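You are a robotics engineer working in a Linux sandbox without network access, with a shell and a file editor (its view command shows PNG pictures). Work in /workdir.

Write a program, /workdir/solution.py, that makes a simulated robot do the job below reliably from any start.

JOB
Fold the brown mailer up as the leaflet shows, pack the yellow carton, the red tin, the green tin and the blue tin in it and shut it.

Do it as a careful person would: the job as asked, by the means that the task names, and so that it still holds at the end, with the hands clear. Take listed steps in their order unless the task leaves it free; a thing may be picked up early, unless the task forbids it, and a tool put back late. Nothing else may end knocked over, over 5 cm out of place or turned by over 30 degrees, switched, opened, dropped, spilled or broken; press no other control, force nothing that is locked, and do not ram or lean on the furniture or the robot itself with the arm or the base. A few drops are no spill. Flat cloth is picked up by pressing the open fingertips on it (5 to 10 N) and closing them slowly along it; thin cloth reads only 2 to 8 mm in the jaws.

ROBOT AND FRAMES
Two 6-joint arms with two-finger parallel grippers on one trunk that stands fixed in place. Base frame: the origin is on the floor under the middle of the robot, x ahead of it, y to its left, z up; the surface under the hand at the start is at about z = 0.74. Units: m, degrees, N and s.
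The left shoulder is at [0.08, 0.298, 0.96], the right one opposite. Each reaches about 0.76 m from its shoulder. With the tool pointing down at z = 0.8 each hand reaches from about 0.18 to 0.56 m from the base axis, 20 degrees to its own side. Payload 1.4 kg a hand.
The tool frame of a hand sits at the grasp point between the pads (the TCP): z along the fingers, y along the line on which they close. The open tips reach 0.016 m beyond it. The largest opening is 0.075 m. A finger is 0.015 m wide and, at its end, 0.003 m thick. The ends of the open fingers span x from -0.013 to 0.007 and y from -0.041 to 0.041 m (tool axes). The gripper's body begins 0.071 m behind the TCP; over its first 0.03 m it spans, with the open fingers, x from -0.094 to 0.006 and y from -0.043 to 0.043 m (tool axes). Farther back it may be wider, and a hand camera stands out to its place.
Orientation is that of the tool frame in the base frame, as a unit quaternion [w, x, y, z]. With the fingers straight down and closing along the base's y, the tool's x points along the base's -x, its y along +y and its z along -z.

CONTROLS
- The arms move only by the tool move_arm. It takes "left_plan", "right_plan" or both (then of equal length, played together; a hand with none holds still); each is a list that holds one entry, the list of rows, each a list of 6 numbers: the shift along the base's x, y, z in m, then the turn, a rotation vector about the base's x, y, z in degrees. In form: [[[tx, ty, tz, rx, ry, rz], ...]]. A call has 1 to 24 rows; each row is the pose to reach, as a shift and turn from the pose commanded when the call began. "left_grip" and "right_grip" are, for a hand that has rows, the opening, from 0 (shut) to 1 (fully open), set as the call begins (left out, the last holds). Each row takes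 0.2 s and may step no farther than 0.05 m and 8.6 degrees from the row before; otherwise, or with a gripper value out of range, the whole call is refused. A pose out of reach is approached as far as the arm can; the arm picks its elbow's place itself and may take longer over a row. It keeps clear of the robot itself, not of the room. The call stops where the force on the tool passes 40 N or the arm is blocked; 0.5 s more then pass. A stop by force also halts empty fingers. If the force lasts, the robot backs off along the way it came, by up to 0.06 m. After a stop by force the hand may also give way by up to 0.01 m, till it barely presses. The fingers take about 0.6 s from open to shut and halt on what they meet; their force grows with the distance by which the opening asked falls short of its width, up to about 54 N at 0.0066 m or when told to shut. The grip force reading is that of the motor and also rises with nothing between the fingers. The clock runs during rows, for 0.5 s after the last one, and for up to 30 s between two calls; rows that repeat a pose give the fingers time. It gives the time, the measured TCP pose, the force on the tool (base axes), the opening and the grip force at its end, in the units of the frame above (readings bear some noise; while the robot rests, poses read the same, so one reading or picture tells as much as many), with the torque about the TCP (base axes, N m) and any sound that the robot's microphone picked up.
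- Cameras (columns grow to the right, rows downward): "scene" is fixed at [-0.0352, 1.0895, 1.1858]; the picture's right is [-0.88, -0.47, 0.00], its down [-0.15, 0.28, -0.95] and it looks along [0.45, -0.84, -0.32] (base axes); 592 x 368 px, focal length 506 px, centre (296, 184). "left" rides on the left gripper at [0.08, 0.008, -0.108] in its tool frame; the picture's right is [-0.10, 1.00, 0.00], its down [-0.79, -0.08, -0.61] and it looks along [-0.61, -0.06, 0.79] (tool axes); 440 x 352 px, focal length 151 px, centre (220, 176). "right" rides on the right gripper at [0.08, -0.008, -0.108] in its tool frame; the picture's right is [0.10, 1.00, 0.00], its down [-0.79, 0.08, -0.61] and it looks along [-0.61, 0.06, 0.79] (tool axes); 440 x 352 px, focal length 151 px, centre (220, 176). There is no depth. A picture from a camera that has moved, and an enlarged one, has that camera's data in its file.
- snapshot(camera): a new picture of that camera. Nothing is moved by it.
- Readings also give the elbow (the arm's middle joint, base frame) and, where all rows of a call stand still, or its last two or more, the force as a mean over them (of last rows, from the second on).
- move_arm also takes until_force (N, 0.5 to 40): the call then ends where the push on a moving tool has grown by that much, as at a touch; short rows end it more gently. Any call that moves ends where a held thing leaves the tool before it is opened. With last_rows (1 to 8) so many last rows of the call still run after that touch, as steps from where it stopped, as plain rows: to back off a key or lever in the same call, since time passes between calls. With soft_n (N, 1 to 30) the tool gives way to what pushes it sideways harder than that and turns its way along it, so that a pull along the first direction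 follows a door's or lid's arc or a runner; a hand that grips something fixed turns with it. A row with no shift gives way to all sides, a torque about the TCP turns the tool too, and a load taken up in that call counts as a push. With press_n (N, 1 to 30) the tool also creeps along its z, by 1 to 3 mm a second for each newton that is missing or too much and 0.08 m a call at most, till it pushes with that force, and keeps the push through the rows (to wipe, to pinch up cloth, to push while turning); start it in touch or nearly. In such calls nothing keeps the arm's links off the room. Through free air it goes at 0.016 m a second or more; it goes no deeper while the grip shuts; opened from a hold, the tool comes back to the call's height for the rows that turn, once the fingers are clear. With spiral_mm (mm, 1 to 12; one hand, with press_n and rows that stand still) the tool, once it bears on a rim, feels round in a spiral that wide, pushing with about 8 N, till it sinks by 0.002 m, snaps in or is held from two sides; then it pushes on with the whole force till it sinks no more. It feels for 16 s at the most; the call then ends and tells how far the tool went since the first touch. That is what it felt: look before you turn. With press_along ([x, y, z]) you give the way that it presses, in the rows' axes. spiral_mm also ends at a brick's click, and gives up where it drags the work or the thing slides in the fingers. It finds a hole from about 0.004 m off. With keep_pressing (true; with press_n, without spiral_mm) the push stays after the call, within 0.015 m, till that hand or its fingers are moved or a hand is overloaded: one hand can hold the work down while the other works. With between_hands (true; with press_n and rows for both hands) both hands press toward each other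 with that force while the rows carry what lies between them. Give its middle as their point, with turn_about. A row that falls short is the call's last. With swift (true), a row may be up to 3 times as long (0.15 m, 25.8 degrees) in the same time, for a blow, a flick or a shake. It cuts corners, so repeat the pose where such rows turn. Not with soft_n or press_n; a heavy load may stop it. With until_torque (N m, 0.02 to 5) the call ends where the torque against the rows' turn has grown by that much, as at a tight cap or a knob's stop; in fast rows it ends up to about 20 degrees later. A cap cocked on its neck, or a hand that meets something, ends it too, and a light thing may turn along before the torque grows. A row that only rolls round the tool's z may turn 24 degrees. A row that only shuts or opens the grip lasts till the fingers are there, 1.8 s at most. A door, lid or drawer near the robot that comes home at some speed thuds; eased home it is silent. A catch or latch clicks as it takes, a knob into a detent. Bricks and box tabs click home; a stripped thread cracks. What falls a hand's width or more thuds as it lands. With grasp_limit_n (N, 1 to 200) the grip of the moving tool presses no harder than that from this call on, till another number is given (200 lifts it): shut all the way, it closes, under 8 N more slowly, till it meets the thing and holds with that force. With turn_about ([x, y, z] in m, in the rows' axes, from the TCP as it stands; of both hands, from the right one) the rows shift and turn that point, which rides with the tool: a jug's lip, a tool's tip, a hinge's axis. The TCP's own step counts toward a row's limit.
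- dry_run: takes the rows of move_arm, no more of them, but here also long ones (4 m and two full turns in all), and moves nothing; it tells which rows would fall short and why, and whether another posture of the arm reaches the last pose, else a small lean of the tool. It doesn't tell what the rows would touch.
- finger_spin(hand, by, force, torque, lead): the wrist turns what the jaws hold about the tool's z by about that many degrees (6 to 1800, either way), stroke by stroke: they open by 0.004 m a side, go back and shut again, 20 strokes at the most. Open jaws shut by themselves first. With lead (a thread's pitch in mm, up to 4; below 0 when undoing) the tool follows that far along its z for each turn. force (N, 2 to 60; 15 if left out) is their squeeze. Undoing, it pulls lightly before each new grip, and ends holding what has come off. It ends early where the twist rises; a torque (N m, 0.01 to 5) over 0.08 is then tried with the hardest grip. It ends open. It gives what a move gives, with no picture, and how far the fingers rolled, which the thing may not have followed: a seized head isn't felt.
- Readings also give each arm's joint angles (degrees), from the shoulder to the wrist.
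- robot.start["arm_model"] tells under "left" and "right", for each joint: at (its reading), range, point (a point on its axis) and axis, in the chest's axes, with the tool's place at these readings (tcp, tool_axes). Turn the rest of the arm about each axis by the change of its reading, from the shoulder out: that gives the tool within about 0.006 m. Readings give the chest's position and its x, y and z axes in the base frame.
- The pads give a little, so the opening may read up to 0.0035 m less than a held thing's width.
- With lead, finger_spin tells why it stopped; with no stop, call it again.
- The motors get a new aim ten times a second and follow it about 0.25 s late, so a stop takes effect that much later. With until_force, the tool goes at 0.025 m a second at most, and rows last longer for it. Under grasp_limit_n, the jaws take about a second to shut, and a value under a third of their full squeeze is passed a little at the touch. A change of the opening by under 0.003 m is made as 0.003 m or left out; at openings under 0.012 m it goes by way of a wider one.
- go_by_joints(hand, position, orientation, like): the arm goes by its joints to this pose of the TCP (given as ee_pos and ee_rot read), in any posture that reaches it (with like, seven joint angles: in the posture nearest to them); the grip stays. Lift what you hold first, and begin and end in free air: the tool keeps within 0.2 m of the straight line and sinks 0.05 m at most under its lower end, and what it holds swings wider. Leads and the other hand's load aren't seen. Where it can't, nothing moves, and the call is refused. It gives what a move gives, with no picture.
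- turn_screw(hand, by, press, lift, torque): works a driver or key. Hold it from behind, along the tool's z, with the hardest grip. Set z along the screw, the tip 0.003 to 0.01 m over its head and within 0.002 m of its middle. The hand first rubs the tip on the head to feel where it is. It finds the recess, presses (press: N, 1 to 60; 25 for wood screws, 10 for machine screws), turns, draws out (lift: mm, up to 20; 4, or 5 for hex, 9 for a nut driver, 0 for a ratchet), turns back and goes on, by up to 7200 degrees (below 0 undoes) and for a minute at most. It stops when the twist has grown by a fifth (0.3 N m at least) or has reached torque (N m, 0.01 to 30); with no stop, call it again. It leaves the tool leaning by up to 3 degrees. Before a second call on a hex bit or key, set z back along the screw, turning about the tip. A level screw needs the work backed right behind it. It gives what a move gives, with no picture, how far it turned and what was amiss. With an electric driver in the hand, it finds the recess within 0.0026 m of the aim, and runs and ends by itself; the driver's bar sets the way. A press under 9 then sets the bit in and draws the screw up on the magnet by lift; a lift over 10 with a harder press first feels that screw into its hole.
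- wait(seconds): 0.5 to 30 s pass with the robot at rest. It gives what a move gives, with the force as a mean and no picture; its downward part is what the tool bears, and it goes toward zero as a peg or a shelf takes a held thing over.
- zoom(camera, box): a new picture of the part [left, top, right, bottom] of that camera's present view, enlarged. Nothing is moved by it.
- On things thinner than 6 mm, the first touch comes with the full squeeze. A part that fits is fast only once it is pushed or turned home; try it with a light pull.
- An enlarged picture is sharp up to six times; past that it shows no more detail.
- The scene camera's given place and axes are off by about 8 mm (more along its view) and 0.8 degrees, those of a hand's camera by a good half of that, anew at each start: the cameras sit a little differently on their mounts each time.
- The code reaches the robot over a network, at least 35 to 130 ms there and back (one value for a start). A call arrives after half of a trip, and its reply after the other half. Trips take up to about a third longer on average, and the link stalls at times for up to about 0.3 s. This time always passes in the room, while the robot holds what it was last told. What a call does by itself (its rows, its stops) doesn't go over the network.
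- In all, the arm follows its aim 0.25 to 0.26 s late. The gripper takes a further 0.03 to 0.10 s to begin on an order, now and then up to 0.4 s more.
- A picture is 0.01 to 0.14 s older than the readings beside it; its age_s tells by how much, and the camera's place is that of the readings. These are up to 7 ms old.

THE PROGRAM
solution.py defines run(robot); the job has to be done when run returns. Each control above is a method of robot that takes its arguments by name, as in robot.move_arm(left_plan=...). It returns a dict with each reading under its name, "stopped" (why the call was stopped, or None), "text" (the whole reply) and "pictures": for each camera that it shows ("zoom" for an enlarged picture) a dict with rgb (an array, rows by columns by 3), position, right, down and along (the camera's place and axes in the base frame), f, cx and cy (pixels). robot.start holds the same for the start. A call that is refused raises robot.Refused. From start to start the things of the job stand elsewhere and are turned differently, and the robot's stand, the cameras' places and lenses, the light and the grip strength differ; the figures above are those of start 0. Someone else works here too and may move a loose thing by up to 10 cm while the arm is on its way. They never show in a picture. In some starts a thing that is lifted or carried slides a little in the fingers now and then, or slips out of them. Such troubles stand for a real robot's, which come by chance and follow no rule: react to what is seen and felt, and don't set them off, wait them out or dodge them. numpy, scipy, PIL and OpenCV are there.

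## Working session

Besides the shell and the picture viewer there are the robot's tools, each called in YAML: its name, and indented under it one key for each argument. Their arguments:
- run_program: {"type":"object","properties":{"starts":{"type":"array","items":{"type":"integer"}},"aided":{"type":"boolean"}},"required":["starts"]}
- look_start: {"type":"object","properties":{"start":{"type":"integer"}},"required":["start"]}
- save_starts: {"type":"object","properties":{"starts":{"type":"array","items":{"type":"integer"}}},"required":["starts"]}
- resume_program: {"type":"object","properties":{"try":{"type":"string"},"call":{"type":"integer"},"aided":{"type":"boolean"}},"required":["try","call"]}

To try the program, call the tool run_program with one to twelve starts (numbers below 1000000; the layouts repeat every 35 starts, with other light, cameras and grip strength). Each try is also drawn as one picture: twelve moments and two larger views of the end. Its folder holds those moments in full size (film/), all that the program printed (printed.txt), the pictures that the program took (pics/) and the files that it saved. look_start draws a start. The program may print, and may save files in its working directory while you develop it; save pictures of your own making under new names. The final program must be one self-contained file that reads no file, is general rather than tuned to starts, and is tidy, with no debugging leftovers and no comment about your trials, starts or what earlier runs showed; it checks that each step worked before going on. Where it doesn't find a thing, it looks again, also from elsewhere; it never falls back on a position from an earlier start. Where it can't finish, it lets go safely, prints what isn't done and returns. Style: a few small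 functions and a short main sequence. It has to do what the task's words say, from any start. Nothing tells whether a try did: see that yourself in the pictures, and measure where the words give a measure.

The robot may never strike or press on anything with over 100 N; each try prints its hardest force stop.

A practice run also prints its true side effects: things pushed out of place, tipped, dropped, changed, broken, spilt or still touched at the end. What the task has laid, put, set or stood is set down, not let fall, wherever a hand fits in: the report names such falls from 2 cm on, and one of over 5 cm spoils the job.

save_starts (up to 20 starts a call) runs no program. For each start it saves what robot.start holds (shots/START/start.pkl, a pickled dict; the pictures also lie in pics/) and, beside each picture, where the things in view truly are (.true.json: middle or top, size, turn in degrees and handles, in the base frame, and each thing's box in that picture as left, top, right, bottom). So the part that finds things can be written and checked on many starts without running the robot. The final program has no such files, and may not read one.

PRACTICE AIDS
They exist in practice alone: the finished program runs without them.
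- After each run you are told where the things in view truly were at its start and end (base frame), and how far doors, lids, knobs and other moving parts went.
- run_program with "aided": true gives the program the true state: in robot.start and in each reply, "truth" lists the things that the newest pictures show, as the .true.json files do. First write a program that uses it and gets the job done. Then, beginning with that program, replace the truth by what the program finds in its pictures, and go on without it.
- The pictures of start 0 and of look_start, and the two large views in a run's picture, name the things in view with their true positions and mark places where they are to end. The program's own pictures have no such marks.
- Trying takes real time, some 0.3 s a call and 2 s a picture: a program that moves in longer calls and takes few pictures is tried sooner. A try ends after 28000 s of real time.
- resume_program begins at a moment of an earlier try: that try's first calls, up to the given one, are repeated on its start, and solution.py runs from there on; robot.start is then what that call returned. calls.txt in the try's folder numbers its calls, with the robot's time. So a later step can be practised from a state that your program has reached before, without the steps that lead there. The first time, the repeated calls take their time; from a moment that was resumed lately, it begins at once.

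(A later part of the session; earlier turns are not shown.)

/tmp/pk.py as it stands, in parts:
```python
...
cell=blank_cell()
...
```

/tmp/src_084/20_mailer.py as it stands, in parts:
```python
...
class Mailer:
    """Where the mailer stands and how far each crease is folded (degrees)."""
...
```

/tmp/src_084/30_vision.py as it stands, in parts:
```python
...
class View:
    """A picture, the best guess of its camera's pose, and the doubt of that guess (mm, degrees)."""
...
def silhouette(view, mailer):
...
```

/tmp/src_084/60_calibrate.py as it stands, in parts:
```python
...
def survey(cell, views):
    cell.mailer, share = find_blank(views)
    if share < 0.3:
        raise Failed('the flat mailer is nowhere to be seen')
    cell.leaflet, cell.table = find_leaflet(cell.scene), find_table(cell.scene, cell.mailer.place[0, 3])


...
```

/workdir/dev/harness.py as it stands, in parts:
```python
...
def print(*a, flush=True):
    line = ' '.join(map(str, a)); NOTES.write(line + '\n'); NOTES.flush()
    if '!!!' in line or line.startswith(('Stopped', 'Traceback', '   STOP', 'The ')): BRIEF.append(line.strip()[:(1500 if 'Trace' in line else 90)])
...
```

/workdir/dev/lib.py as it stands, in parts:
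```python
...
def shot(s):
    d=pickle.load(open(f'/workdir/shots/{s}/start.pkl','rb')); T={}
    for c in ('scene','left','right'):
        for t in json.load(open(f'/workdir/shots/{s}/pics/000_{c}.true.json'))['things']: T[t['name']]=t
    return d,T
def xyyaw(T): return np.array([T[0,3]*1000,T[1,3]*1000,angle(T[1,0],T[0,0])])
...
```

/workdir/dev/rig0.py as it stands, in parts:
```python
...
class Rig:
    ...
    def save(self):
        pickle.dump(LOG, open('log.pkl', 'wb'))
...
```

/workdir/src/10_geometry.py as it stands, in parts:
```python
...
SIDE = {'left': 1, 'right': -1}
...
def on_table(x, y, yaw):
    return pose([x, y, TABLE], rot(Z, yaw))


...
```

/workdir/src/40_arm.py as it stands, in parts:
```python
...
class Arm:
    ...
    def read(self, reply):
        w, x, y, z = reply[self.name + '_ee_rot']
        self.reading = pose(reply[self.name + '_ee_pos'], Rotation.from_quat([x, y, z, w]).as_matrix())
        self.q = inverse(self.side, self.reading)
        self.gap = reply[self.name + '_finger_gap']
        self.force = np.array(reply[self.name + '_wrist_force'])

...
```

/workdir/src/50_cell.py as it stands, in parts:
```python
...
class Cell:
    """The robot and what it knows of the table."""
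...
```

```bash
cd /workdir && cat src/60_calibrate.py; cat runs/091_start36/notes.txt | head -5
```

```text
# ---------------------------------------------------------------- learning where the hands truly are

FINGERTIPS = np.array([[0.005, 0.0394, 0.0155], [0.005, -0.0394, 0.0155]])
ERROR_SIZES = np.array([2, 2, 2, 3, 3, 3, 8, 8, 8, 1, 1, 1, 8, 8, 8, 0.5, 0.5, 0.5])


def viewpoints(cell, arm):
    """Postures from which the hand's camera sees much of the flat blank."""
    draw = cell.random.uniform
    tools = np.array([cell.mailer.place @ pose([draw(-0.08, 0.15), draw(-0.08, 0.18) * arm.side, draw(0.1, 0.19)],
                                               rot(Y, draw(-30, 25)) @ rot(X, draw(-45, 15) * arm.side)
                                               @ rot(Z, draw(-100, 100)) @ DOWN) for _ in range(1500)])
    joints = arm.joints_for(tools)
    local = inv(tools @ arm.eye) @ cell.mailer.place @ np.c_[EDGE_POINT[~EDGE_CREASE], np.ones((~EDGE_CREASE).sum())].T
    seen = ((np.abs(local[:, 0]) < 1.3 * local[:, 2]) & (local[:, 1] > -local[:, 2]) & (local[:, 1] < 0)).mean(1)
    joints = joints[(joint_room(joints) > 8) & (joints[:, 2] > 40) & (seen > 0.4)][:200]
    return joints[cell.gaps(arm, joints) > 0.05]


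def tour(arm, joints, count):
    """Some of these postures, as unlike each other as may be, in a short order."""
    chosen = [joints[np.linalg.norm(joints - arm.q, axis=1).argmin()]]
    while len(chosen) < count:
        chosen.append(joints[np.linalg.norm((joints[:, None] - chosen) * [2, 1, 1, 1, 1.5, 0.6], axis=2).min(1).argmax()])
    ordered = [chosen.pop(0)]
    while chosen:
        ordered.append(chosen.pop(int(np.abs(np.array(chosen) - ordered[-1]).max(1).argmin())))
    return ordered


def fit_arms(cell, sightings):
    """Fit both arms' errors and the blank's place to sightings (arm, joints, camera pose on the blank)."""
    arms, guess = list(cell.arms.values()), cell.mailer.place

    def place(x):
        return shifted(guess, np.r_[x[:2] / 1000, 0, 0, 0, x[2]])

    def misses(x):
        errors = dict(zip(arms, x[3:].reshape(2, -1)))
        rows = [offset(arm.tool_at(q, errors[arm]), place(x) @ camera @ inv(arm.eye)) * np.repeat([1000, 7], 3)
                for arm, q, camera in sightings]
        return np.r_[np.ravel(rows), x[:3] / 30, x[3:] / np.tile(ERROR_SIZES, 2)]

    fit = least_squares(misses, np.r_[0, 0, 0, arms[0].errors, arms[1].errors], loss='soft_l1', f_scale=2, max_nfev=12)
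    for arm, errors in zip(arms, fit.x[3:].reshape(2, -1)):
        arm.errors = errors
    cell.mailer = Mailer(place(fit.x))


def fingertip_in(view, expected):
    """The pixel of the grey fingertip that points up against the brown card near the expected pixel."""
    brown = view.rgb[..., 0] - view.rgb[..., 2]
    finger = (np.abs(view.warmth) < 0.1) & (view.rgb.mean(2) < 150)
    _, labels = cv2.connectedComponents(cv2.morphologyEx(finger.astype(np.uint8), cv2.MORPH_OPEN, np.ones((3, 3))))
    bottom = labels[-2][labels[-2] > 0]
    if not len(bottom):
        return None
    rows, columns = np.nonzero(labels == np.bincount(bottom).argmax())
    top, middle = rows.min(), int(columns[rows <= rows.min() + 4].mean())
    if np.hypot(middle - expected[0], top - expected[1]) > 100 or top < 12 or not 20 < middle < brown.shape[1] - 20:
        return None
    patch = brown[top - 10:top + 12, middle - 16:middle + 17]
    card, grey = np.median(patch[:5]), np.median(patch[-5:, 14:19])
    if card < grey + 35:
        return None
    cover = np.clip((card - patch) / (card - grey) * 1.6 - 0.3, 0, 1)
    depth = cover.sum(0).max()
    end = cover[len(cover) - int(depth):][:6].sum(0)
    return np.array([middle - 16 + end @ np.arange(len(end)) / end.sum(), top + 11.2 - depth])


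def eye_by_fingertips(cell, arm):
    """The camera's place on the hand, by where it sees the open fingertips against the card, or None."""
    rays = []
    for tip in FINGERTIPS:
        local = apply(inv(arm.mount), tip)
        u, v = 151 * local[:2] / local[2] + [220, 176]
        view = cell.view(arm, [u - 40, v - 32, u + 40, v + 32])
        view.camera = arm.mount
        pixel = fingertip_in(view, view.project(tip))
        if pixel is None:
            return None
        rays.append(unit(view.rays(pixel)))
    aside = [np.eye(3) - np.outer(ray, ray) for ray in rays]
    return np.linalg.solve(sum(aside), sum(a @ tip for a, tip in zip(aside, FINGERTIPS)))


def find_fingertips(cell, arm):
    """Correct the camera's place on the hand, once two looks at the fingertips agree. Tells whether they did."""
    around, eyes = np.vstack([FINGERTIPS + 0.015 * way for way in (X, -X, Y, -Y)]), []
    joints = viewpoints(cell, arm)
    bare = [np.isinf(cell.mailer.hits(apply(tool, arm.eye[:3, 3]), apply(tool, around)).min(1)).sum() for tool in arm.tool_at(joints)]
    for q in joints[np.lexsort([np.abs(joints - arm.q).max(1), bare])[:10]]:
        cell.travel(arm, arm.tool_at(q), FULL_GAP)
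        eye = eye_by_fingertips(cell, arm)
        if eye is not None:
            alike = [other for other in eyes if np.linalg.norm(other - eye) < 0.0012]
            if alike:
                arm.eye = pose(np.mean(alike + [eye], 0), arm.mount[:3, :3])
                return True
            eyes.append(eye)
    return False


def learn_arms(cell):
    """Look at the flat blank from many postures, and so learn the errors of both arms."""
    sightings = []
    for arm in cell.arms.values():
        for q in tour(arm, viewpoints(cell, arm), 9):
            cell.travel(arm, arm.tool_at(q), FULL_GAP)
            view = cell.view(arm, doubt=(15, 4))
            rough = find_blank([view], angle(*cell.mailer.place[[1, 0], 0]) + np.arange(-10, 11, 2))[0]
            if fit_mailer([view], rough, slide=(0.01, 0.01)).agree > 100:
                sightings.append((arm, arm.q, inv(rough.place) @ view.camera))
                fit_arms(cell, sightings)
        learnt = sum(sighting[0] is arm for sighting in sightings) >= 5 and find_fingertips(cell, arm)
        cell.park(arm)
        if not learnt:
            return False
    return True


def survey(cell, views):
    cell.mailer, share = find_blank(views)
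    if share < 0.3:
        raise Failed('the flat mailer is nowhere to be seen')
    cell.leaflet, cell.table = find_leaflet(cell.scene), find_table(cell.scene, cell.mailer.place[0, 3])


def calibrate(cell):
    """Find the blank, and learn from it the errors of the arms and of the scene camera, provided it lay still."""
    survey(cell, [cell.scene] + [View(cell.robot.start['pictures'][name]) for name in SIDE])
    for arm in cell.arms.values():
        cell.park(arm)
    for _ in range(3):
        cell.scene = View(cell.robot.snapshot(camera='scene')['pictures']['scene'], doubt=(8, 0.8))
        learnt = learn_arms(cell)
        fit_mailer([cell.scene], cell.mailer, slide=(0.01, 0.01), reaches=(25, 25, 16, 8, 8, 6, 4, 3, 3))
        views = [cell.scene_view()]
        if learnt and within(fit_mailer(views, match_silhouette(views, cell.mailer, {})).place, cell.mailer.place, 0.006, 2):
            cell.leaflet, cell.table = find_leaflet(cell.scene), find_table(cell.scene, cell.mailer.place[0, 3])
            return
        cell.mailer = find_blank([cell.view(arm) for arm in cell.arms.values()])[0]
    raise Failed('the hands could not be found in their own pictures')
Traceback (most recent call last):
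  File "solution.py", line 2353, in _
    old(cell); mark(cell, f'calibrated leaflet {xyyaw(cell.leaflet)} table {np.array(cell.table) * 1000}')
    ~~~^^^^^^
  File "solution.py", line 1072, in calibrate
```

View /workdir/runs/091_start36/film.png

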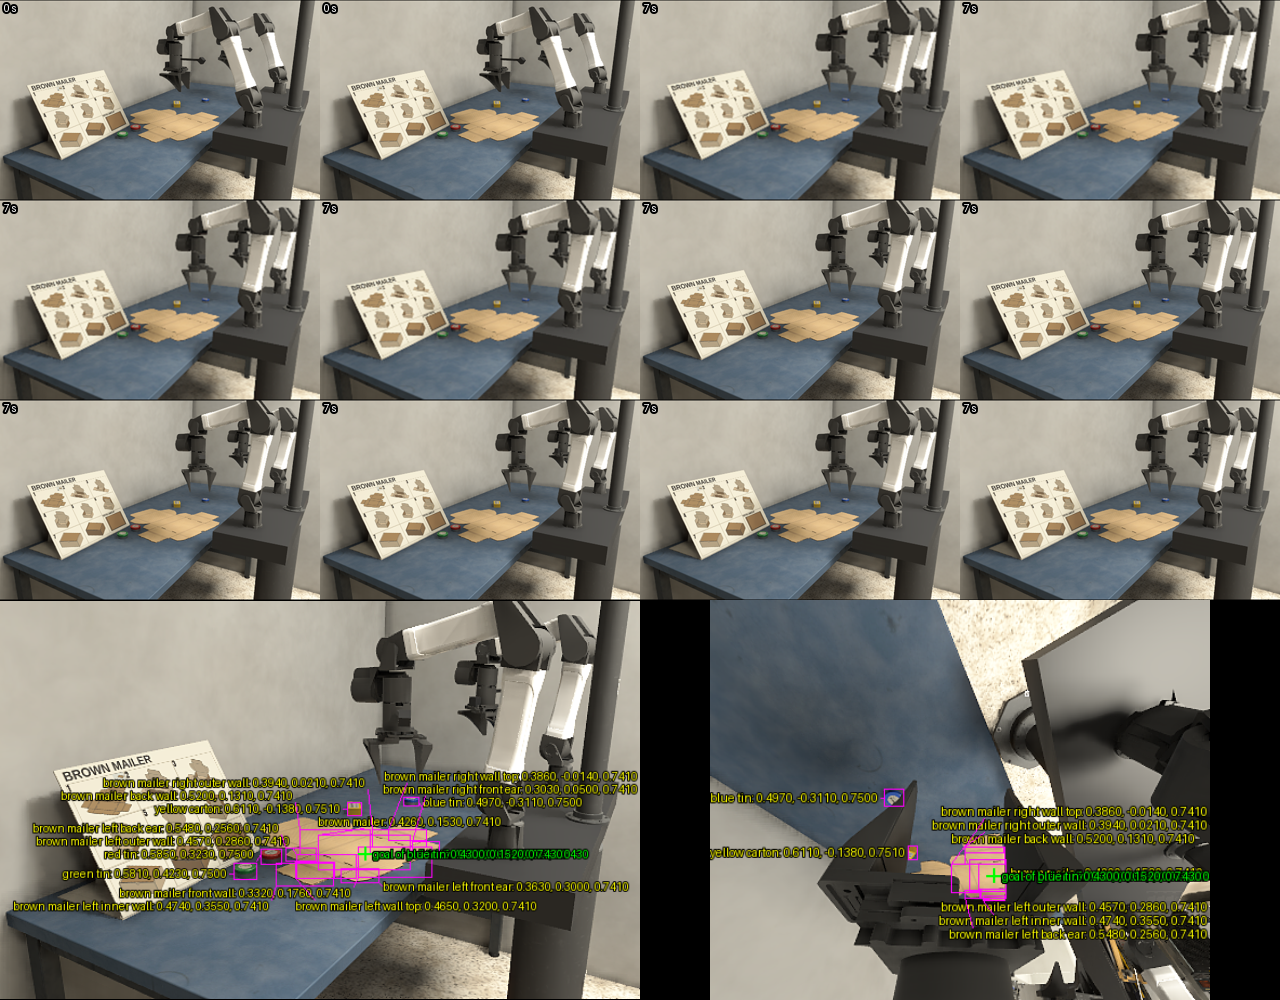

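save_starts:
  starts: [35,36,37,38,39,40,41,42,43,44,45,46,47,48,49,50,51,52,53,54]

```text
shots/35: start.pkl, pics/000_scene.true.json, pics/000_right.true.json, pics/000_left.true.json
shots/36: start.pkl, pics/000_scene.true.json, pics/000_right.true.json, pics/000_left.true.json
shots/37: start.pkl, pics/000_scene.true.json, pics/000_right.true.json, pics/000_left.true.json
shots/38: start.pkl, pics/000_scene.true.json, pics/000_right.true.json, pics/000_left.true.json
shots/39: start.pkl, pics/000_scene.true.json, pics/000_right.true.json, pics/000_left.true.json
shots/40: start.pkl, pics/000_scene.true.json, pics/000_right.true.json, pics/000_left.true.json
shots/41: start.pkl, pics/000_scene.true.json, pics/000_right.true.json, pics/000_left.true.json
shots/42: start.pkl, pics/000_scene.true.json, pics/000_right.true.json, pics/000_left.true.json
shots/43: start.pkl, pics/000_scene.true.json, pics/000_right.true.json, pics/000_left.true.json
shots/44: start.pkl, pics/000_scene.true.json, pics/000_right.true.json, pics/000_left.true.json
shots/45: start.pkl, pics/000_scene.true.json, pics/000_right.true.json, pics/000_left.true.json
shots/46: start.pkl, pics/000_scene.true.json, pics/000_right.true.json, pics/000_left.true.json
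shots/47: start.pkl, pics/000_scene.true.json, pics/000_right.true.json, pics/000_left.true.json
shots/48: start.pkl, pics/000_scene.true.json, pics/000_right.true.json, pics/000_left.true.json
shots/49: start.pkl, pics/000_scene.true.json, pics/000_right.true.json, pics/000_left.true.json
shots/50: start.pkl, pics/000_scene.true.json, pics/000_right.true.json, pics/000_left.true.json
shots/51: start.pkl, pics/000_scene.true.json, pics/000_right.true.json, pics/000_left.true.json
shots/52: start.pkl, pics/000_scene.true.json, pics/000_right.true.json, pics/000_left.true.json
shots/53: start.pkl, pics/000_scene.true.json, pics/000_right.true.json, pics/000_left.true.json
shots/54: start.pkl, pics/000_scene.true.json, pics/000_right.true.json, pics/000_left.true.json
```

```bash
cd /workdir && ls shots | tr '\n' ' '; cat src/30_vision.py
```

```text
0 1 10 11 12 13 14 15 16 17 18 19 2 3 35 36 37 38 39 4 40 41 42 43 44 45 46 47 48 49 5 50 51 52 53 54 6 7 8 9 

# ---------------------------------------------------------------- seeing the mailer

def stated_pose(picture):
    R = Rotation.from_matrix(np.array([picture['right'], picture['down'], picture['along']]).T).as_matrix()
    return pose(picture['position'], R)


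class View:
    """A picture, the best guess of its camera's pose, and the doubt of that guess (mm, degrees)."""

    def __init__(self, picture, camera=None, doubt=(15, 4)):
        self.guess = self.camera = stated_pose(picture) if camera is None else camera
        self.doubt = np.repeat(doubt, 3)
        self.f, self.centre = picture['f'], np.array([picture['cx'], picture['cy']]) - 0.5
        self.rgb = cv2.GaussianBlur(picture['rgb'].astype(np.float32), (0, 0), 0.7)
        red, _, blue = np.moveaxis(self.rgb, -1, 0)
        self.warmth = (red - blue) / (red + blue + 10)
        self.tone = red - 0.5 * blue
        tins = cv2.dilate((colour_mask(self, 'blue') | colour_mask(self, 'green')).astype(np.uint8), np.ones((5, 5)))
        self.card = (self.warmth > 0.14).astype(np.float32) - ((self.warmth < -0.06) & (tins == 0))

    def project(self, points):
        local = apply(inv(self.camera), points)
        return self.f * local[..., :2] / np.maximum(local[..., 2:], 1e-3) + self.centre

    def rays(self, pixels):
        flat = (np.asarray(pixels, float) - self.centre) / self.f
        return np.concatenate([flat, np.ones_like(flat[..., :1])], -1) @ self.camera[:3, :3].T

    def on_level(self, pixels, height):
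        rays = self.rays(pixels)
        return self.camera[:3, 3] + rays * (height - self.camera[2, 3]) / np.minimum(rays[..., 2:], -1e-3)

    def box_round(self, point, width):
        """The part of the picture that shows this width (m) round a point."""
        size = np.array(self.card.shape[::-1])
        half = size / 2 * np.clip(self.f * width / max(apply(inv(self.camera), point)[2], 0.01) / size[0], 0.12, 1)
        centre = np.clip(self.project(point), half, size - half)
        return [int(edge) for edge in (*centre - half, *centre + half)]

    @staticmethod
    def sample(image, pixels, outside=np.nan):
        return map_coordinates(image, [pixels[..., 1], pixels[..., 0]], order=1, cval=outside)


def outline_in(view, mailer):
    """The mailer's edge points that stand against the background in this view, with their normals in the picture."""
    frames, eye, points = np.array(list(mailer.frames.values()))[EDGE_PANEL], view.camera[:3, 3], mailer.rim()
    out, face = (frames[:, :3, :3] @ EDGE_NORMAL[..., None])[..., 0], frames[:, :3, 2]
    across = unit(np.cross(np.cross(out, face), points - eye))
    across *= np.sign(dot(across, out))[:, None]
    points = points + CARD / 2 * np.where(EDGE_CREASE[:, None], across, face * np.sign(dot(face, eye - points))[:, None])
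    pixels = view.project(points)
    good = (apply(inv(view.camera), points)[:, 2] > 0.03) & np.isfinite(view.sample(view.tone, pixels))
    good[good] = np.isinf(mailer.hits(eye, (points + 0.002 * across)[good]).min(1))
    good[good] = np.isfinite(mailer.hits(eye, (points - 0.004 * across)[good]).min(1))
    along = unit(view.project(points + 0.001 * np.cross(out, face)) - pixels)
    normals = along[:, ::-1] * [1, -1]
    normals *= np.sign(dot(normals, view.project(points + 0.001 * across) - pixels))[:, None]
    return points[good], normals[good], EDGE_PANEL[good]


def edge_misses(view, points, normals, reach):
    """How far along its normal the edge of the card lies from each point (pixels; not a number where none shows)."""
    steps = np.linspace(-reach, reach, 61)
    line = view.project(points)[:, None] + steps[:, None] * normals[:, None]

    def read(image, shift):
        return view.sample(image, line + shift * normals[:, None])

    card_ends = (read(view.warmth, -3) > 0.1) & (read(view.warmth, 4) < -0.06)
    drop = np.nan_to_num(np.where(card_ends, read(view.tone, -1) - read(view.tone, 1), 0))
    best = (drop * (1 - 0.3 * (steps / reach) ** 2)).argmax(1)
    return np.where((drop.max(1) > 10) & (best > 0) & (best < 60), steps[best], np.nan)


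def edge_rows(view, mailer, reach):
    """Misses of the outline, and how they change with the mailer's place, its creases and the camera's pose."""
    points, normals, panels = outline_in(view, mailer)
    misses = edge_misses(view, points, normals, reach)
    points, normals, panels, misses = (a[np.isfinite(misses)] for a in (points, normals, panels, misses))
    local = apply(inv(view.camera), points)
    pull = np.c_[normals, -dot(normals, local[:, :2]) / local[:, 2]] * view.f / local[:, 2:] @ view.camera[:3, :3].T

    def turning(centre, axis):
        return np.radians(dot(pull, np.cross(axis, points - centre)))

    columns = [pull[:, 0] / 1000, pull[:, 1] / 1000, turning(mailer.place[:3, 3], Z)]
    columns += [turning(mailer.point(name, 0, 0), mailer.way(name, PANELS[name].axis)) * CARRIES[panels, i]
                for i, name in enumerate(HINGES)]
    camera = np.c_[-pull / 1000, np.array([-turning(view.camera[:3, 3], axis) for axis in (X, Y, Z)]).T]
    return misses, np.array(columns).T, camera


def fit_mailer(views, guess, loose=None, slide=(5, 2), reaches=(16, 16, 10, 10, 6, 4, 3, 3)):
    """Fit the mailer and the cameras to the edges in the views.

    loose gives the doubt of crease angles (degrees), slide that of the place (mm, degrees).
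    Returns the mailer, with the doubt that is left and the number of edge points that agree.
    """
    doubt = np.r_[slide[0], slide[0], slide[1], [(loose or {}).get(name, 0.01) for name in HINGES],
                  np.ravel([view.doubt for view in views])]
    own, x, mailer = 3 + len(HINGES), np.zeros(len(doubt)), guess
    for reach in reaches:
        firmness, push, agree = np.diag(doubt ** -2.0), -x / doubt ** 2, 0
        for i, view in enumerate(views):
            misses, shape, camera = edge_rows(view, mailer, reach)
            rows = np.zeros((len(misses), len(x)))
            rows[:, :own], rows[:, own + 6 * i:own + 6 * i + 6] = shape, camera
            scatter, step = max(reach / 4, 0.6), np.zeros(len(x))
            for _ in range(4):
                weights = 0.3 / (scatter ** 2 + (misses - rows @ step) ** 2)
                step = np.linalg.solve(np.diag(doubt ** -2.0) + rows.T * weights @ rows, rows.T @ (weights * misses))
            firmness, push = firmness + rows.T * weights @ rows, push + rows.T @ (weights * misses)
            agree += (np.abs(misses) < 1).sum()
        x += np.linalg.solve(firmness, push)
        mailer = Mailer(shifted(guess.place, np.r_[x[:2] / 1000, 0, 0, 0, x[2]]),
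                        {name: guess.angles[name] + change for name, change in zip(HINGES, x[3:])})
        for view, change in zip(views, x[own:].reshape(-1, 6)):
            view.camera = shifted(view.guess, np.r_[change[:3] / 1000, change[3:]])
    left = np.sqrt(np.diag(np.linalg.inv(firmness)))
    mailer.doubt, mailer.agree = dict(zip(['x', 'y', 'yaw'] + HINGES, left)), agree
    return mailer


def silhouette(view, mailer):
    mask, back = np.zeros(view.card.shape, np.uint8), inv(view.camera)
    for name, panel in PANELS.items():
        corners = apply(back @ mailer.frames[name], panel.outline)
        if corners[:, 2].min() < 0.02:
            corners = [p for a, b in zip(corners, np.roll(corners, -1, 0))
                       for p in [a] * int(a[2] > 0.02) + [a + (b - a) * (0.02 - a[2]) / (b[2] - a[2] + 1e-12)] * int((a[2] > 0.02) != (b[2] > 0.02))]
        if len(corners):
            corners = np.array(corners)
            cv2.fillConvexPoly(mask, np.int32(16 * (view.f * corners[:, :2] / corners[:, 2:] + view.centre)), 1, shift=4)
    return mask


def table_share(views, mailer):
    """How much of what the mailer should hide is seen to be table."""
    seen = np.concatenate([view.card[silhouette(view, mailer) > 0] for view in views])
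    return ((seen < 0).sum() + 100) / (np.count_nonzero(seen) + 100)


def match_silhouette(views, guess, spans):
    """Slide the mailer, and turn some creases within their spans, till its silhouettes best cover the card."""
    pixel_areas = [(1000 * np.linalg.norm(view.camera[:3, 3] - guess.place[:3, 3]) / view.f) ** 2 for view in views]

    def score(shape):
        masks = [silhouette(view, shape) for view in views]
        covered = [cv2.mean(view.card, mask)[0] * cv2.countNonZero(mask) for view, mask in zip(views, masks)]
        return np.dot(covered, pixel_areas) - 3 * sum(abs(shape.angles[name] - guess.angles[name]) for name in spans)

    mailer, ways = guess, np.array([sign * np.eye(6)[i] * size for i, size in ((0, 1), (1, 1), (5, 300)) for sign in (1, -1)])
    for steps in ((0.032, 0.016, 0.008, 0.004), (0.008, 0.004)):
        for step in steps:
            last = None
            while mailer is not last:
                last, mailer = mailer, max([mailer] + [mailer.at(shifted(mailer.place, way * step)) for way in ways], key=score)
        for name, (low, high) in spans.items():
            mailer = max([mailer] + [mailer.folded({name: a}) for a in np.arange(low, high, 4)], key=score)
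    return mailer


CELL = 0.005
GRID = np.stack(np.meshgrid(np.arange(-0.3, 1.3, CELL), np.arange(-0.9, 1.0, CELL), TABLE, indexing='ij'), -1)[:, :, 0]


def around(reach):
    span = np.arange(-reach, reach + 1) * CELL
    return np.stack(np.meshgrid(span, span, 0, indexing='ij'), -1)[:, :, 0]


def match_shape(evidence, shape, yaws):
    """The place on the table at which a shape best matches a map of it, and the share that matches."""
    half, found = len(shape) // 2, (-np.inf,)
    for yaw in yaws:
        turned = cv2.warpAffine(shape.astype(np.float32), cv2.getRotationMatrix2D((half, half), float(yaw), 1), shape.shape)
        _, score, _, (j, i) = cv2.minMaxLoc(cv2.matchTemplate(evidence.astype(np.float32), turned, cv2.TM_CCORR))
        found = max(found, (score, *GRID[i + half, j + half, :2], yaw))
    return on_table(*found[1:]), found[0] / np.abs(shape).sum()


def find_blank(views, yaws=np.arange(-180, 180, 4)):
    """Rough place of the flat blank: the best match of its shape with brown on blue in the views."""
    warmths = [view.sample(view.warmth, view.project(GRID), 0) for view in views]
    beyond = np.min([panel.beyond(around(68)) for panel in PANELS.values()], 0)
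    place, share = match_shape(sum((warmth > 0.14) * 1.0 - (warmth < -0.1) for warmth in warmths),
                               np.where(beyond < 0.001, 1, np.where(beyond < 0.04, -1, 0)), yaws)
    return Mailer(place), share


# ---------------------------------------------------------------- seeing the leaflet and the goods

LEAFLET_WIDTH, LEAFLET_HEIGHT, LEAFLET_LEAN = 0.425, 0.27, 0.13
GOODS = {'yellow carton': (0.075, 0.04, 0.022), 'red tin': (0.048, 0.048, 0.02),
         'green tin': (0.048, 0.048, 0.02), 'blue tin': (0.048, 0.048, 0.02)}
COMPASS = np.array([(cosd(a), sind(a)) for a in range(0, 360, 15)])


def find_table(view, inside):
    """How near to the robot and how far from it the blue table is seen to reach."""
    blue = (view.sample(view.warmth, view.project(GRID), 0) < -0.06).sum(1) > 12
    ends = GRID[~blue, 0, 0]
    return ends[ends < inside].max(initial=0), ends[ends > inside].min(initial=1)


def find_leaflet(view):
    """The pose of the leaflet's lower right corner, from where its white foot meets the blue table."""
    pixels = view.project(GRID)
    warmth, light = view.sample(view.warmth, pixels, np.nan), view.sample(view.rgb[..., 0], pixels, 0)
    table = (warmth < -0.07) & (light > 20)
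    paper = (np.abs(warmth - 0.03) < 0.1) & (light > 1.5 * np.median(light[table]))
    x, y, _ = np.moveaxis(around(60), -1, 0)
    strip = (np.abs(x) < 0.018) & (np.abs(y) < LEAFLET_WIDTH / 2 + 0.05)
    shape = strip * np.where((x > 0) & (np.abs(y) < LEAFLET_WIDTH / 2), 1.0, -1.0) * np.where(y < -0.16, 3, 1)
    place, _ = match_shape((paper * 1.0 - table) * (GRID[..., 0] < 0.8) * (GRID[..., 1] > 0), shape, np.arange(-50, 51, 2))
    return place @ pose(-LEAFLET_WIDTH / 2 * Y)


class Item:
    """One of the goods, with the pose of the middle of its foot."""

    def __init__(self, name, place):
        self.name, self.place, self.size, self.round = name, place, np.array(GOODS[name]), 'tin' in name

    def coloured(self):
        """Corners of the coloured part: all of the carton, or the lid of a tin."""
        rim = COMPASS if self.round else [(1, 1), (1, -1), (-1, -1), (-1, 1)]
        return np.array([(x / 2, y / 2, z) for x, y in rim for z in (0.6 * self.round, 0.97)]) * self.size

    def distance(self, points):
        local = apply(inv(self.place), points)
        beyond = np.abs(local - self.size * Z / 2) - self.size / 2
        if self.round:
            beyond[..., 0] = beyond[..., 1] = (np.hypot(local[..., 0], local[..., 1]) - self.size[0] / 2) / 2 ** 0.5
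        return np.linalg.norm(np.maximum(beyond, 0), axis=-1)


def colour_mask(view, name):
    red, green, blue = np.moveaxis(np.log(view.rgb + 8), -1, 0)
    red, blue = red - green, blue - green
    return {'yellow': (blue < -0.62) & (red < 0.35), 'red': (red > 0.48) & (blue > -0.35),
            'green': (red < -0.33) & (blue < -0.05), 'blue': (blue > 0.35) & (red < -0.1)}[name.split()[0]]


def find_item(view, name, height=TABLE):
    """The item that best fits a patch of its colour in the view, and how well (m); None where there is no such patch."""
    mask = colour_mask(view, name)
    count, labels = cv2.connectedComponents(cv2.dilate(mask.astype(np.uint8), np.ones((9, 9))))
    sizes = np.bincount(labels[mask], minlength=count)
    corners, fits = Item(name, np.eye(4)).coloured(), []
    for label in [label for label in np.argsort(-sizes)[:2] if sizes[label] >= 12]:
        pixels = np.argwhere(mask & (labels == label))[:, ::-1]
        extent, start = (pixels @ COMPASS.T).max(0) + 0.4, view.on_level(pixels.mean(0), height + 0.015)
        scale, ray = apply(inv(view.camera), start)[2] / view.f, view.camera[:3, 3] - start

        def place(x):
            return pose([start[0] + x[0] / 1000, start[1] + x[1] / 1000, height], rot(Z, x[2]))

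        def misses(x):
            return np.r_[((view.project(apply(place(x), corners)) @ COMPASS.T).max(0) - extent) * scale * 1000, x[2] * 1e-4]

        for yaw in (0,) if 'tin' in name else (0, 45, 90, 135):
            fit = least_squares(misses, [0, 0, yaw], loss='soft_l1', f_scale=1.5, max_nfev=20)
            fits.append((np.abs(fit.fun).mean() / 1000 + 0.003 * ray @ ray / ray[2], Item(name, place(fit.x))))
    return min(fits, key=lambda fit: fit[0])[::-1] if fits else (None, np.inf)
```

```bash
cd /workdir && cat > dev/surv.py <<'E'
exec(open('/workdir/dev/lib.py').read())
class R: pass
starts=[int(a) for a in sys.argv[1:]] or sorted((int(s) for s in os.listdir('/workdir/shots')),key=lambda s:(s%35,s))
last=None
for s in starts:
    d,T=shot(s); r=R(); r.start=d; cell=Cell(r)
    try: survey(cell,[cell.scene]+[View(d['pictures'][n]) for n in SIDE])
    except Failed as e: print(s,'FAILED',e); continue
    m=T['brown mailer']; e=xyyaw(cell.mailer.place)-[m['centre'][0]*1000,m['centre'][1]*1000,m['yaw']+90]
    if s%35!=last: print(); print('L',s%35,end=': ')
    last=s%35
    print(f'[{s}]',np.round(e).astype(int),np.round(xyyaw(cell.leaflet)).astype(int),np.round(np.array(cell.table)*1000).astype(int),end=' ')
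E
python3 dev/surv.py
```

```text
L 0: [0] [ 1  0 -1] [495 298  -4] [130 750] [35] [  1 -10  -1] [500 293  -4] [120 770] 
L 1: [1] [ 4 -8  1] [642 288   2] [220 860] [36] [14 -8  1] [297 247 -46] [210 870] 
L 2: [2] [ 11 -12   0] [577 169   6] [170 810] [37] [  1 -17   0] [562 164   6] [165 805] 
L 3: [3] [-14  -4   0] [535 218   0] [200 830] [38] [-9 -9  0] [555 198   0] [225 910] 
L 4: [4] [-4 11  0] [670 158   0] [270 900] [39] [-9  1  0] [660 153   0] [240 895] 
L 5: [5] [-3  0 -4] [508 188  -2] [160 710] [40] [  7 -25   0] [545 143   0] [125 790] 
L 6: [6] [3 6 3] [677 121  10] [265 895] [41] [-2  6  3] [564 433 -18] [245 865] 
L 7: [7] [ 2 11  0] [483  89  -6] [185 715] [42] [ 7 -4 -4] [505  73  -4] [   0 1000] 
L 8: [8] [-11   6  -1] [460 213  -4] [110 735] [43] [-11   6  -1] [460 203  -4] [120 740] 
L 9: [9] [-16   0  -1] [574 277  12] [180 820] [44] [-11  10  -1] [599 282  12] [195 860] 
L 10: [10] [6 0 4] [625 188   4] [245 925] [45] [-4 10  4] [567 223   2] [205 800] 
L 11: [11] [-11  -2   0] [637 188   2] [250 900] [46] [-1 -7  0] [647 183   2] [260 915] 
L 12: [12] [-1  6  0] [520 253   4] [160 775] [47] [14  1  0] [550 243   4] [175 815] 
L 13: [13] [-5  4 -4] [540 213   4] [125 765] [48] [ 5 -1  0] [520 243   4] [115 745] 
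L 14: [14] [8 2 2] [610 258   4] [180 860] [49] [3 2 2] [602 238   2] [190 820] 
L 15: [15] [-1  6 -3] [642 214   6] [235 885] [50] [-6  6 -3] [650 208   4] [210 870] 
L 16: [16] [12 11 -1] [517 186  10] [175 765] [51] [ 7 16 -1] [527 206  10] [  0 785] 
L 17: [17] [11 -1  4] [607  63   2] [190 815] [52] [ 1 -1  4] [597  53   2] [185 805] 
L 18: [18] [14 -9  2] [590 120  -8] [230 880] [53] [14 -4  2] [593 109  -6] [245 880] 
L 19: [19] [11  0  0] [674 257  12] [230 925] [54] [-4  5  0] [649 257  12] [225 890] 
```

```bash
cd /workdir && python3 - <<'E'
exec(open('/workdir/dev/lib.py').read())
ims=[]
for s in (36,41,42,51):
    d,T=shot(s); ims.append(d['pictures']['scene']['rgb']); print(s,[ (k,v['centre'],v['yaw'],v.get('size')) for k,v in T.items() if 'leaf' in k])
Image.fromarray(np.vstack([np.hstack(ims[:2]),np.hstack(ims[2:])]).astype(np.uint8)).save('/tmp/a.png')
E
```

```text
36 []
41 []
42 []
51 []
```

View /tmp/a.png

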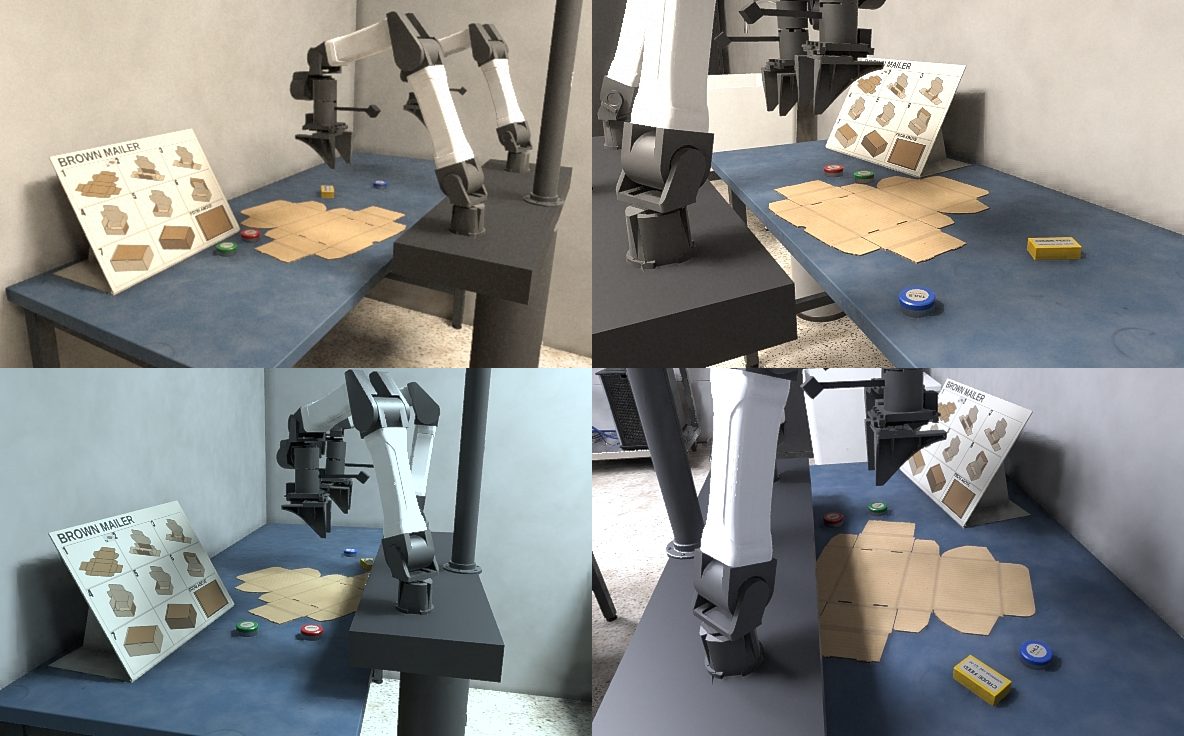

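save_starts:
  starts: [70,71,72,73,74,75,76,77,78,79,80,81,82,83,84,85,86,87,88,89]

```text
shots/70: start.pkl, pics/000_scene.true.json, pics/000_right.true.json, pics/000_left.true.json
shots/71: start.pkl, pics/000_scene.true.json, pics/000_right.true.json, pics/000_left.true.json
shots/72: start.pkl, pics/000_scene.true.json, pics/000_right.true.json, pics/000_left.true.json
shots/73: start.pkl, pics/000_scene.true.json, pics/000_right.true.json, pics/000_left.true.json
shots/74: start.pkl, pics/000_scene.true.json, pics/000_right.true.json, pics/000_left.true.json
shots/75: start.pkl, pics/000_scene.true.json, pics/000_right.true.json, pics/000_left.true.json
shots/76: start.pkl, pics/000_scene.true.json, pics/000_right.true.json, pics/000_left.true.json
shots/77: start.pkl, pics/000_scene.true.json, pics/000_right.true.json, pics/000_left.true.json
shots/78: start.pkl, pics/000_scene.true.json, pics/000_right.true.json, pics/000_left.true.json
shots/79: start.pkl, pics/000_scene.true.json, pics/000_right.true.json, pics/000_left.true.json
shots/80: start.pkl, pics/000_scene.true.json, pics/000_right.true.json, pics/000_left.true.json
shots/81: start.pkl, pics/000_scene.true.json, pics/000_right.true.json, pics/000_left.true.json
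shots/82: start.pkl, pics/000_scene.true.json, pics/000_right.true.json, pics/000_left.true.json
shots/83: start.pkl, pics/000_scene.true.json, pics/000_right.true.json, pics/000_left.true.json
shots/84: start.pkl, pics/000_scene.true.json, pics/000_right.true.json, pics/000_left.true.json
shots/85: start.pkl, pics/000_scene.true.json, pics/000_right.true.json, pics/000_left.true.json
shots/86: start.pkl, pics/000_scene.true.json, pics/000_right.true.json, pics/000_left.true.json
shots/87: start.pkl, pics/000_scene.true.json, pics/000_right.true.json, pics/000_left.true.json
shots/88: start.pkl, pics/000_scene.true.json, pics/000_right.true.json, pics/000_left.true.json
shots/89: start.pkl, pics/000_scene.true.json, pics/000_right.true.json, pics/000_left.true.json
```

save_starts:
  starts: [105,106,107,108,109,110,111,112,113,114,115,116,117,118,119,120,121,122,123,124]

```text
shots/105: start.pkl, pics/000_scene.true.json, pics/000_right.true.json, pics/000_left.true.json
shots/106: start.pkl, pics/000_scene.true.json, pics/000_right.true.json, pics/000_left.true.json
shots/107: start.pkl, pics/000_scene.true.json, pics/000_right.true.json, pics/000_left.true.json
shots/108: start.pkl, pics/000_scene.true.json, pics/000_right.true.json, pics/000_left.true.json
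shots/109: start.pkl, pics/000_scene.true.json, pics/000_right.true.json, pics/000_left.true.json
shots/110: start.pkl, pics/000_scene.true.json, pics/000_right.true.json, pics/000_left.true.json
shots/111: start.pkl, pics/000_scene.true.json, pics/000_right.true.json, pics/000_left.true.json
shots/112: start.pkl, pics/000_scene.true.json, pics/000_right.true.json, pics/000_left.true.json
shots/113: start.pkl, pics/000_scene.true.json, pics/000_right.true.json, pics/000_left.true.json
shots/114: start.pkl, pics/000_scene.true.json, pics/000_right.true.json, pics/000_left.true.json
shots/115: start.pkl, pics/000_scene.true.json, pics/000_right.true.json, pics/000_left.true.json
shots/116: start.pkl, pics/000_scene.true.json, pics/000_right.true.json, pics/000_left.true.json
shots/117: start.pkl, pics/000_scene.true.json, pics/000_right.true.json, pics/000_left.true.json
shots/118: start.pkl, pics/000_scene.true.json, pics/000_right.true.json, pics/000_left.true.json
shots/119: start.pkl, pics/000_scene.true.json, pics/000_right.true.json, pics/000_left.true.json
shots/120: start.pkl, pics/000_scene.true.json, pics/000_right.true.json, pics/000_left.true.json
shots/121: start.pkl, pics/000_scene.true.json, pics/000_right.true.json, pics/000_left.true.json
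shots/122: start.pkl, pics/000_scene.true.json, pics/000_right.true.json, pics/000_left.true.json
shots/123: start.pkl, pics/000_scene.true.json, pics/000_right.true.json, pics/000_left.true.json
shots/124: start.pkl, pics/000_scene.true.json, pics/000_right.true.json, pics/000_left.true.json
```

save_starts:
  starts: [140,141,142,143,144,145,146,147,148,149,150,151,152,153,154,155,156,157,158,159]

```text
shots/140: start.pkl, pics/000_scene.true.json, pics/000_right.true.json, pics/000_left.true.json
shots/141: start.pkl, pics/000_scene.true.json, pics/000_right.true.json, pics/000_left.true.json
shots/142: start.pkl, pics/000_scene.true.json, pics/000_right.true.json, pics/000_left.true.json
shots/143: start.pkl, pics/000_scene.true.json, pics/000_right.true.json, pics/000_left.true.json
shots/144: start.pkl, pics/000_scene.true.json, pics/000_right.true.json, pics/000_left.true.json
shots/145: start.pkl, pics/000_scene.true.json, pics/000_right.true.json, pics/000_left.true.json
shots/146: start.pkl, pics/000_scene.true.json, pics/000_right.true.json, pics/000_left.true.json
shots/147: start.pkl, pics/000_scene.true.json, pics/000_right.true.json, pics/000_left.true.json
shots/148: start.pkl, pics/000_scene.true.json, pics/000_right.true.json, pics/000_left.true.json
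shots/149: start.pkl, pics/000_scene.true.json, pics/000_right.true.json, pics/000_left.true.json
shots/150: start.pkl, pics/000_scene.true.json, pics/000_right.true.json, pics/000_left.true.json
shots/151: start.pkl, pics/000_scene.true.json, pics/000_right.true.json, pics/000_left.true.json
shots/152: start.pkl, pics/000_scene.true.json, pics/000_right.true.json, pics/000_left.true.json
shots/153: start.pkl, pics/000_scene.true.json, pics/000_right.true.json, pics/000_left.true.json
shots/154: start.pkl, pics/000_scene.true.json, pics/000_right.true.json, pics/000_left.true.json
shots/155: start.pkl, pics/000_scene.true.json, pics/000_right.true.json, pics/000_left.true.json
shots/156: start.pkl, pics/000_scene.true.json, pics/000_right.true.json, pics/000_left.true.json
shots/157: start.pkl, pics/000_scene.true.json, pics/000_right.true.json, pics/000_left.true.json
shots/158: start.pkl, pics/000_scene.true.json, pics/000_right.true.json, pics/000_left.true.json
shots/159: start.pkl, pics/000_scene.true.json, pics/000_right.true.json, pics/000_left.true.json
```

```bash
cd /workdir && cat > dev/cast.py <<'E'
exec(open('/workdir/dev/lib.py').read())
rows={}
for s in sorted(int(s) for s in os.listdir('/workdir/shots')):
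    d,T=shot(s); m=T['brown mailer']; M=Mailer(on_table(m['centre'][0],m['centre'][1],m['yaw']+90))
    for c in ('scene','left','right'):
        v=View(d['pictures'][c]); sil=silhouette(v,M); ring=(cv2.dilate(sil,np.ones((41,41)))>0)&(sil==0)
        L=np.log(v.rgb+3); rb=L[...,0]-L[...,2]; gm=L[...,1]-(L[...,0]+L[...,2])/2
        card=(sil>0)&(rb>np.percentile(rb[sil>0],80)-0.15) if sil.sum()>500 else None
        if card is None: continue
        tab=ring&(rb<np.percentile(rb[ring],20)+0.15)
        rows.setdefault(c,[]).append([s,np.median(rb[card]),np.median(rb[tab]),np.median(gm[card]),np.median(gm[tab]),np.median(v.rgb[card].mean(1)),np.median(v.rgb[tab].mean(1)),card.sum()])
pickle.dump(rows,open('/tmp/cast.pkl','wb'))
for c,r in rows.items():
    r=np.array(r); print(c,len(r))
    for k,n in enumerate('card_rb table_rb card_g table_g card_L table_L n'.split()): print('  ',n,np.percentile(r[:,k+1],[0,5,25,50,75,95,100]))
    print('   diff rb',np.percentile(r[:,1]-r[:,2],[0,5,50,95,100]),'diff g',np.percentile(r[:,3]-r[:,4],[0,5,50,95,100]))
r=np.array(rows['scene']); print(r[np.isin(r[:,0],(0,16,36,41,42,51))])
E
python3 dev/cast.py; python3 dev/surv.py $(python3 -c "print(*[k+35*j for k in range(20) for j in range(5)])") | sed 's/\[ *\(-\?[0-9]\+\) \+\(-\?[0-9]\+\) \+\(-\?[0-9]\+\)\] \[ *\([0-9-]\+\) \+\([0-9-]\+\) \+\([0-9-]\+\)\] \[ *\([0-9]*\) \+\([0-9]*\)\]/\4,\5,\6 \7-\8/g'
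```

```text
scene 100
   card_rb [0.21 0.32 0.39 0.42 0.46 0.52 0.54]
   table_rb [-0.53 -0.42 -0.35 -0.32 -0.26 -0.2  -0.17]
   card_g [0.02 0.03 0.04 0.05 0.06 0.08 0.11]
   table_g [-0.04 -0.03 -0.01 -0.    0.01  0.02  0.05]
   card_L [126.31 146.03 161.44 169.04 177.47 191.1  235.17]
   table_L [ 58.1   71.22  79.98  86.75  93.01 102.92 129.54]
   n [ 2397.   4354.9  7354.   9639.  11388.5 14133.3 19026. ]
   diff rb [0.62 0.7  0.73 0.76 0.77] diff g [0.05 0.05 0.06 0.06 0.07]
left 100
   card_rb [0.24 0.33 0.38 0.42 0.45 0.5  0.58]
   table_rb [-0.54 -0.43 -0.37 -0.33 -0.29 -0.23 -0.16]
   card_g [0.02 0.04 0.05 0.05 0.06 0.08 0.09]
   table_g [-0.04 -0.02 -0.01 -0.01  0.01  0.02  0.04]
   card_L [ 90.35 144.25 154.98 165.95 178.67 204.34 219.04]
   table_L [ 57.71  73.41  80.09  85.04  93.31 111.3  120.77]
   n [ 6214.    8865.6  13275.25 17024.   22238.25 29523.95 34062.  ]
   diff rb [0.63 0.68 0.75 0.77 0.79] diff g [0.05 0.05 0.06 0.07 0.1 ]
right 100
   card_rb [0.   0.34 0.37 0.41 0.46 0.53 0.64]
   table_rb [-0.5  -0.4  -0.36 -0.32 -0.27 -0.2  -0.12]
   card_g [0.   0.03 0.05 0.05 0.06 0.07 0.09]
   table_g [-0.04 -0.02 -0.01 -0.    0.    0.02  0.04]
   card_L [127.88 142.95 158.81 170.96 188.62 208.96 254.17]
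   table_L [ 32.6   73.05  83.21  90.59 103.01 111.56 177.27]
   n [ 5860.    6963.8  13793.5  17058.5  22438.75 30066.   33894.  ]
   diff rb [0.2  0.7  0.74 0.77 0.78] diff g [0.   0.05 0.06 0.07 0.08]
[[    0.       0.44    -0.28     0.06    -0.     173.8     87.84  8996.  ]
 [   16.       0.42    -0.34     0.06     0.     158.4     79.24 10310.  ]
 [   36.       0.54    -0.17     0.07     0.01   181.14   106.11  6031.  ]
 [   41.       0.48    -0.21     0.06    -0.     198.68   110.1  10837.  ]
 [   42.       0.25    -0.47     0.09     0.03   175.68    96.31  4476.  ]
 [   51.       0.32    -0.43     0.02    -0.03   164.43    91.28 19026.  ]]

L 0: [0] 495,298,-4 130-750 [35] 500,293,-4 120-770 [70] 495,258,-4 115-775 [105] 515,248,-4 140-805 [140] 500,263,-4 135-760 
L 1: [1] 642,288,2 220-860 [36] 297,247,-46 210-870 [71] 259,44,-14 15-1000 [106] 650,278,0 45-860 [141] 650,313,0 215-875 
L 2: [2] 577,169,6 170-810 [37] 562,164,6 165-805 [72] 567,149,6 175-815 [107] 555,188,4 160-785 [142] 577,189,6 225-825 
L 3: [3] 535,218,0 200-830 [38] 555,198,0 225-910 [73] 550,223,0 230-870 [108] 540,248,0 0-845 [143] 560,223,0 235-870 
L 4: [4] 670,158,0 270-900 [39] 660,153,0 240-895 [74] 668,148,-2 250-900 [109] 675,123,0 280-905 [144] 675,143,0 280-925 
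L 5: [5] 508,188,-2 160-710 [40] 545,143,0 125-790 [75] 518,158,-2 120-735 [110] 530,173,0 130-780 [145] 520,183,0 150-730 
L 6: [6] 677,121,10 265-895 [41] 564,433,-18 245-865 [76] 672,111,10 245-895 [111] 665,220,8 280-885 [146] 687,141,10 0-1000 
L 7: [7] 483,89,-6 185-715 [42] 505,73,-4 0-1000 [77] 470,58,-4 95-710 [112] 510,68,-4 170-755 [147] 493,64,-6 190-740 
L 8: [8] 460,213,-4 110-735 [43] 460,203,-4 120-740 [78] 480,228,-4 140-755 [113] 480,203,-4 135-750 [148] 485,198,-4 135-775 
L 9: [9] 574,277,12 180-820 [44] 599,282,12 195-860 [79] 629,242,12 220-905 [114] 621,279,14 220-870 [149] 564,312,12 185-800 
L 10: [10] 625,188,4 245-925 [45] 567,223,2 205-800 [80] 587,198,2 220-850 [115] 602,193,2 235-890 [150] 582,223,2 220-835 
L 11: [11] 637,188,2 250-900 [46] 647,183,2 260-915 [81] 655,183,4 265-925 [116] 625,218,0 255-860 [151] 647,163,2 255-920 
L 12: [12] 520,253,4 160-775 [47] 550,243,4 175-815 [82] 555,238,4 175-835 [117] 540,223,4 170-805 [152] 535,253,4 175-790 
L 13: [13] 540,213,4 125-765 [48] 520,243,4 115-745 [83] 532,279,6 125-765 [118] 520,278,4 0-745 [153] 500,273,4 100-720 
L 14: [14] 610,258,4 180-860 [49] 602,238,2 190-820 [84] 592,243,2 175-800 [119] 595,253,4 175-820 [154] 587,248,2 160-790 
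L 15: [15] 642,214,6 235-885 [50] 650,208,4 210-870 [85] 625,233,4 210-835 [120] 645,203,4 215-895 [155] 635,223,4 15-855 
L 16: [16] 517,186,10 175-765 [51] 527,206,10 0-785 [86] 502,206,10 180-745 [121] 522,216,10 165-770 [156] 522,156,10 145-770 
L 17: [17] 607,63,2 190-815 [52] 597,53,2 185-805 [87] 610,88,0 185-825 [122] 602,38,2 185-830 [157] 600,48,0 180-805 
L 18: [18] 590,120,-8 230-880 [53] 593,109,-6 245-880 [88] 578,124,-6 225-855 [123] 585,125,-8 220-880 [158] 550,190,-8 225-785 
L 19: [19] 674,257,12 230-925 [54] 649,257,12 225-890 [89] 612,271,10 210-845 [124] 624,262,12 215-845 [159] 609,347,12 205-830 
```

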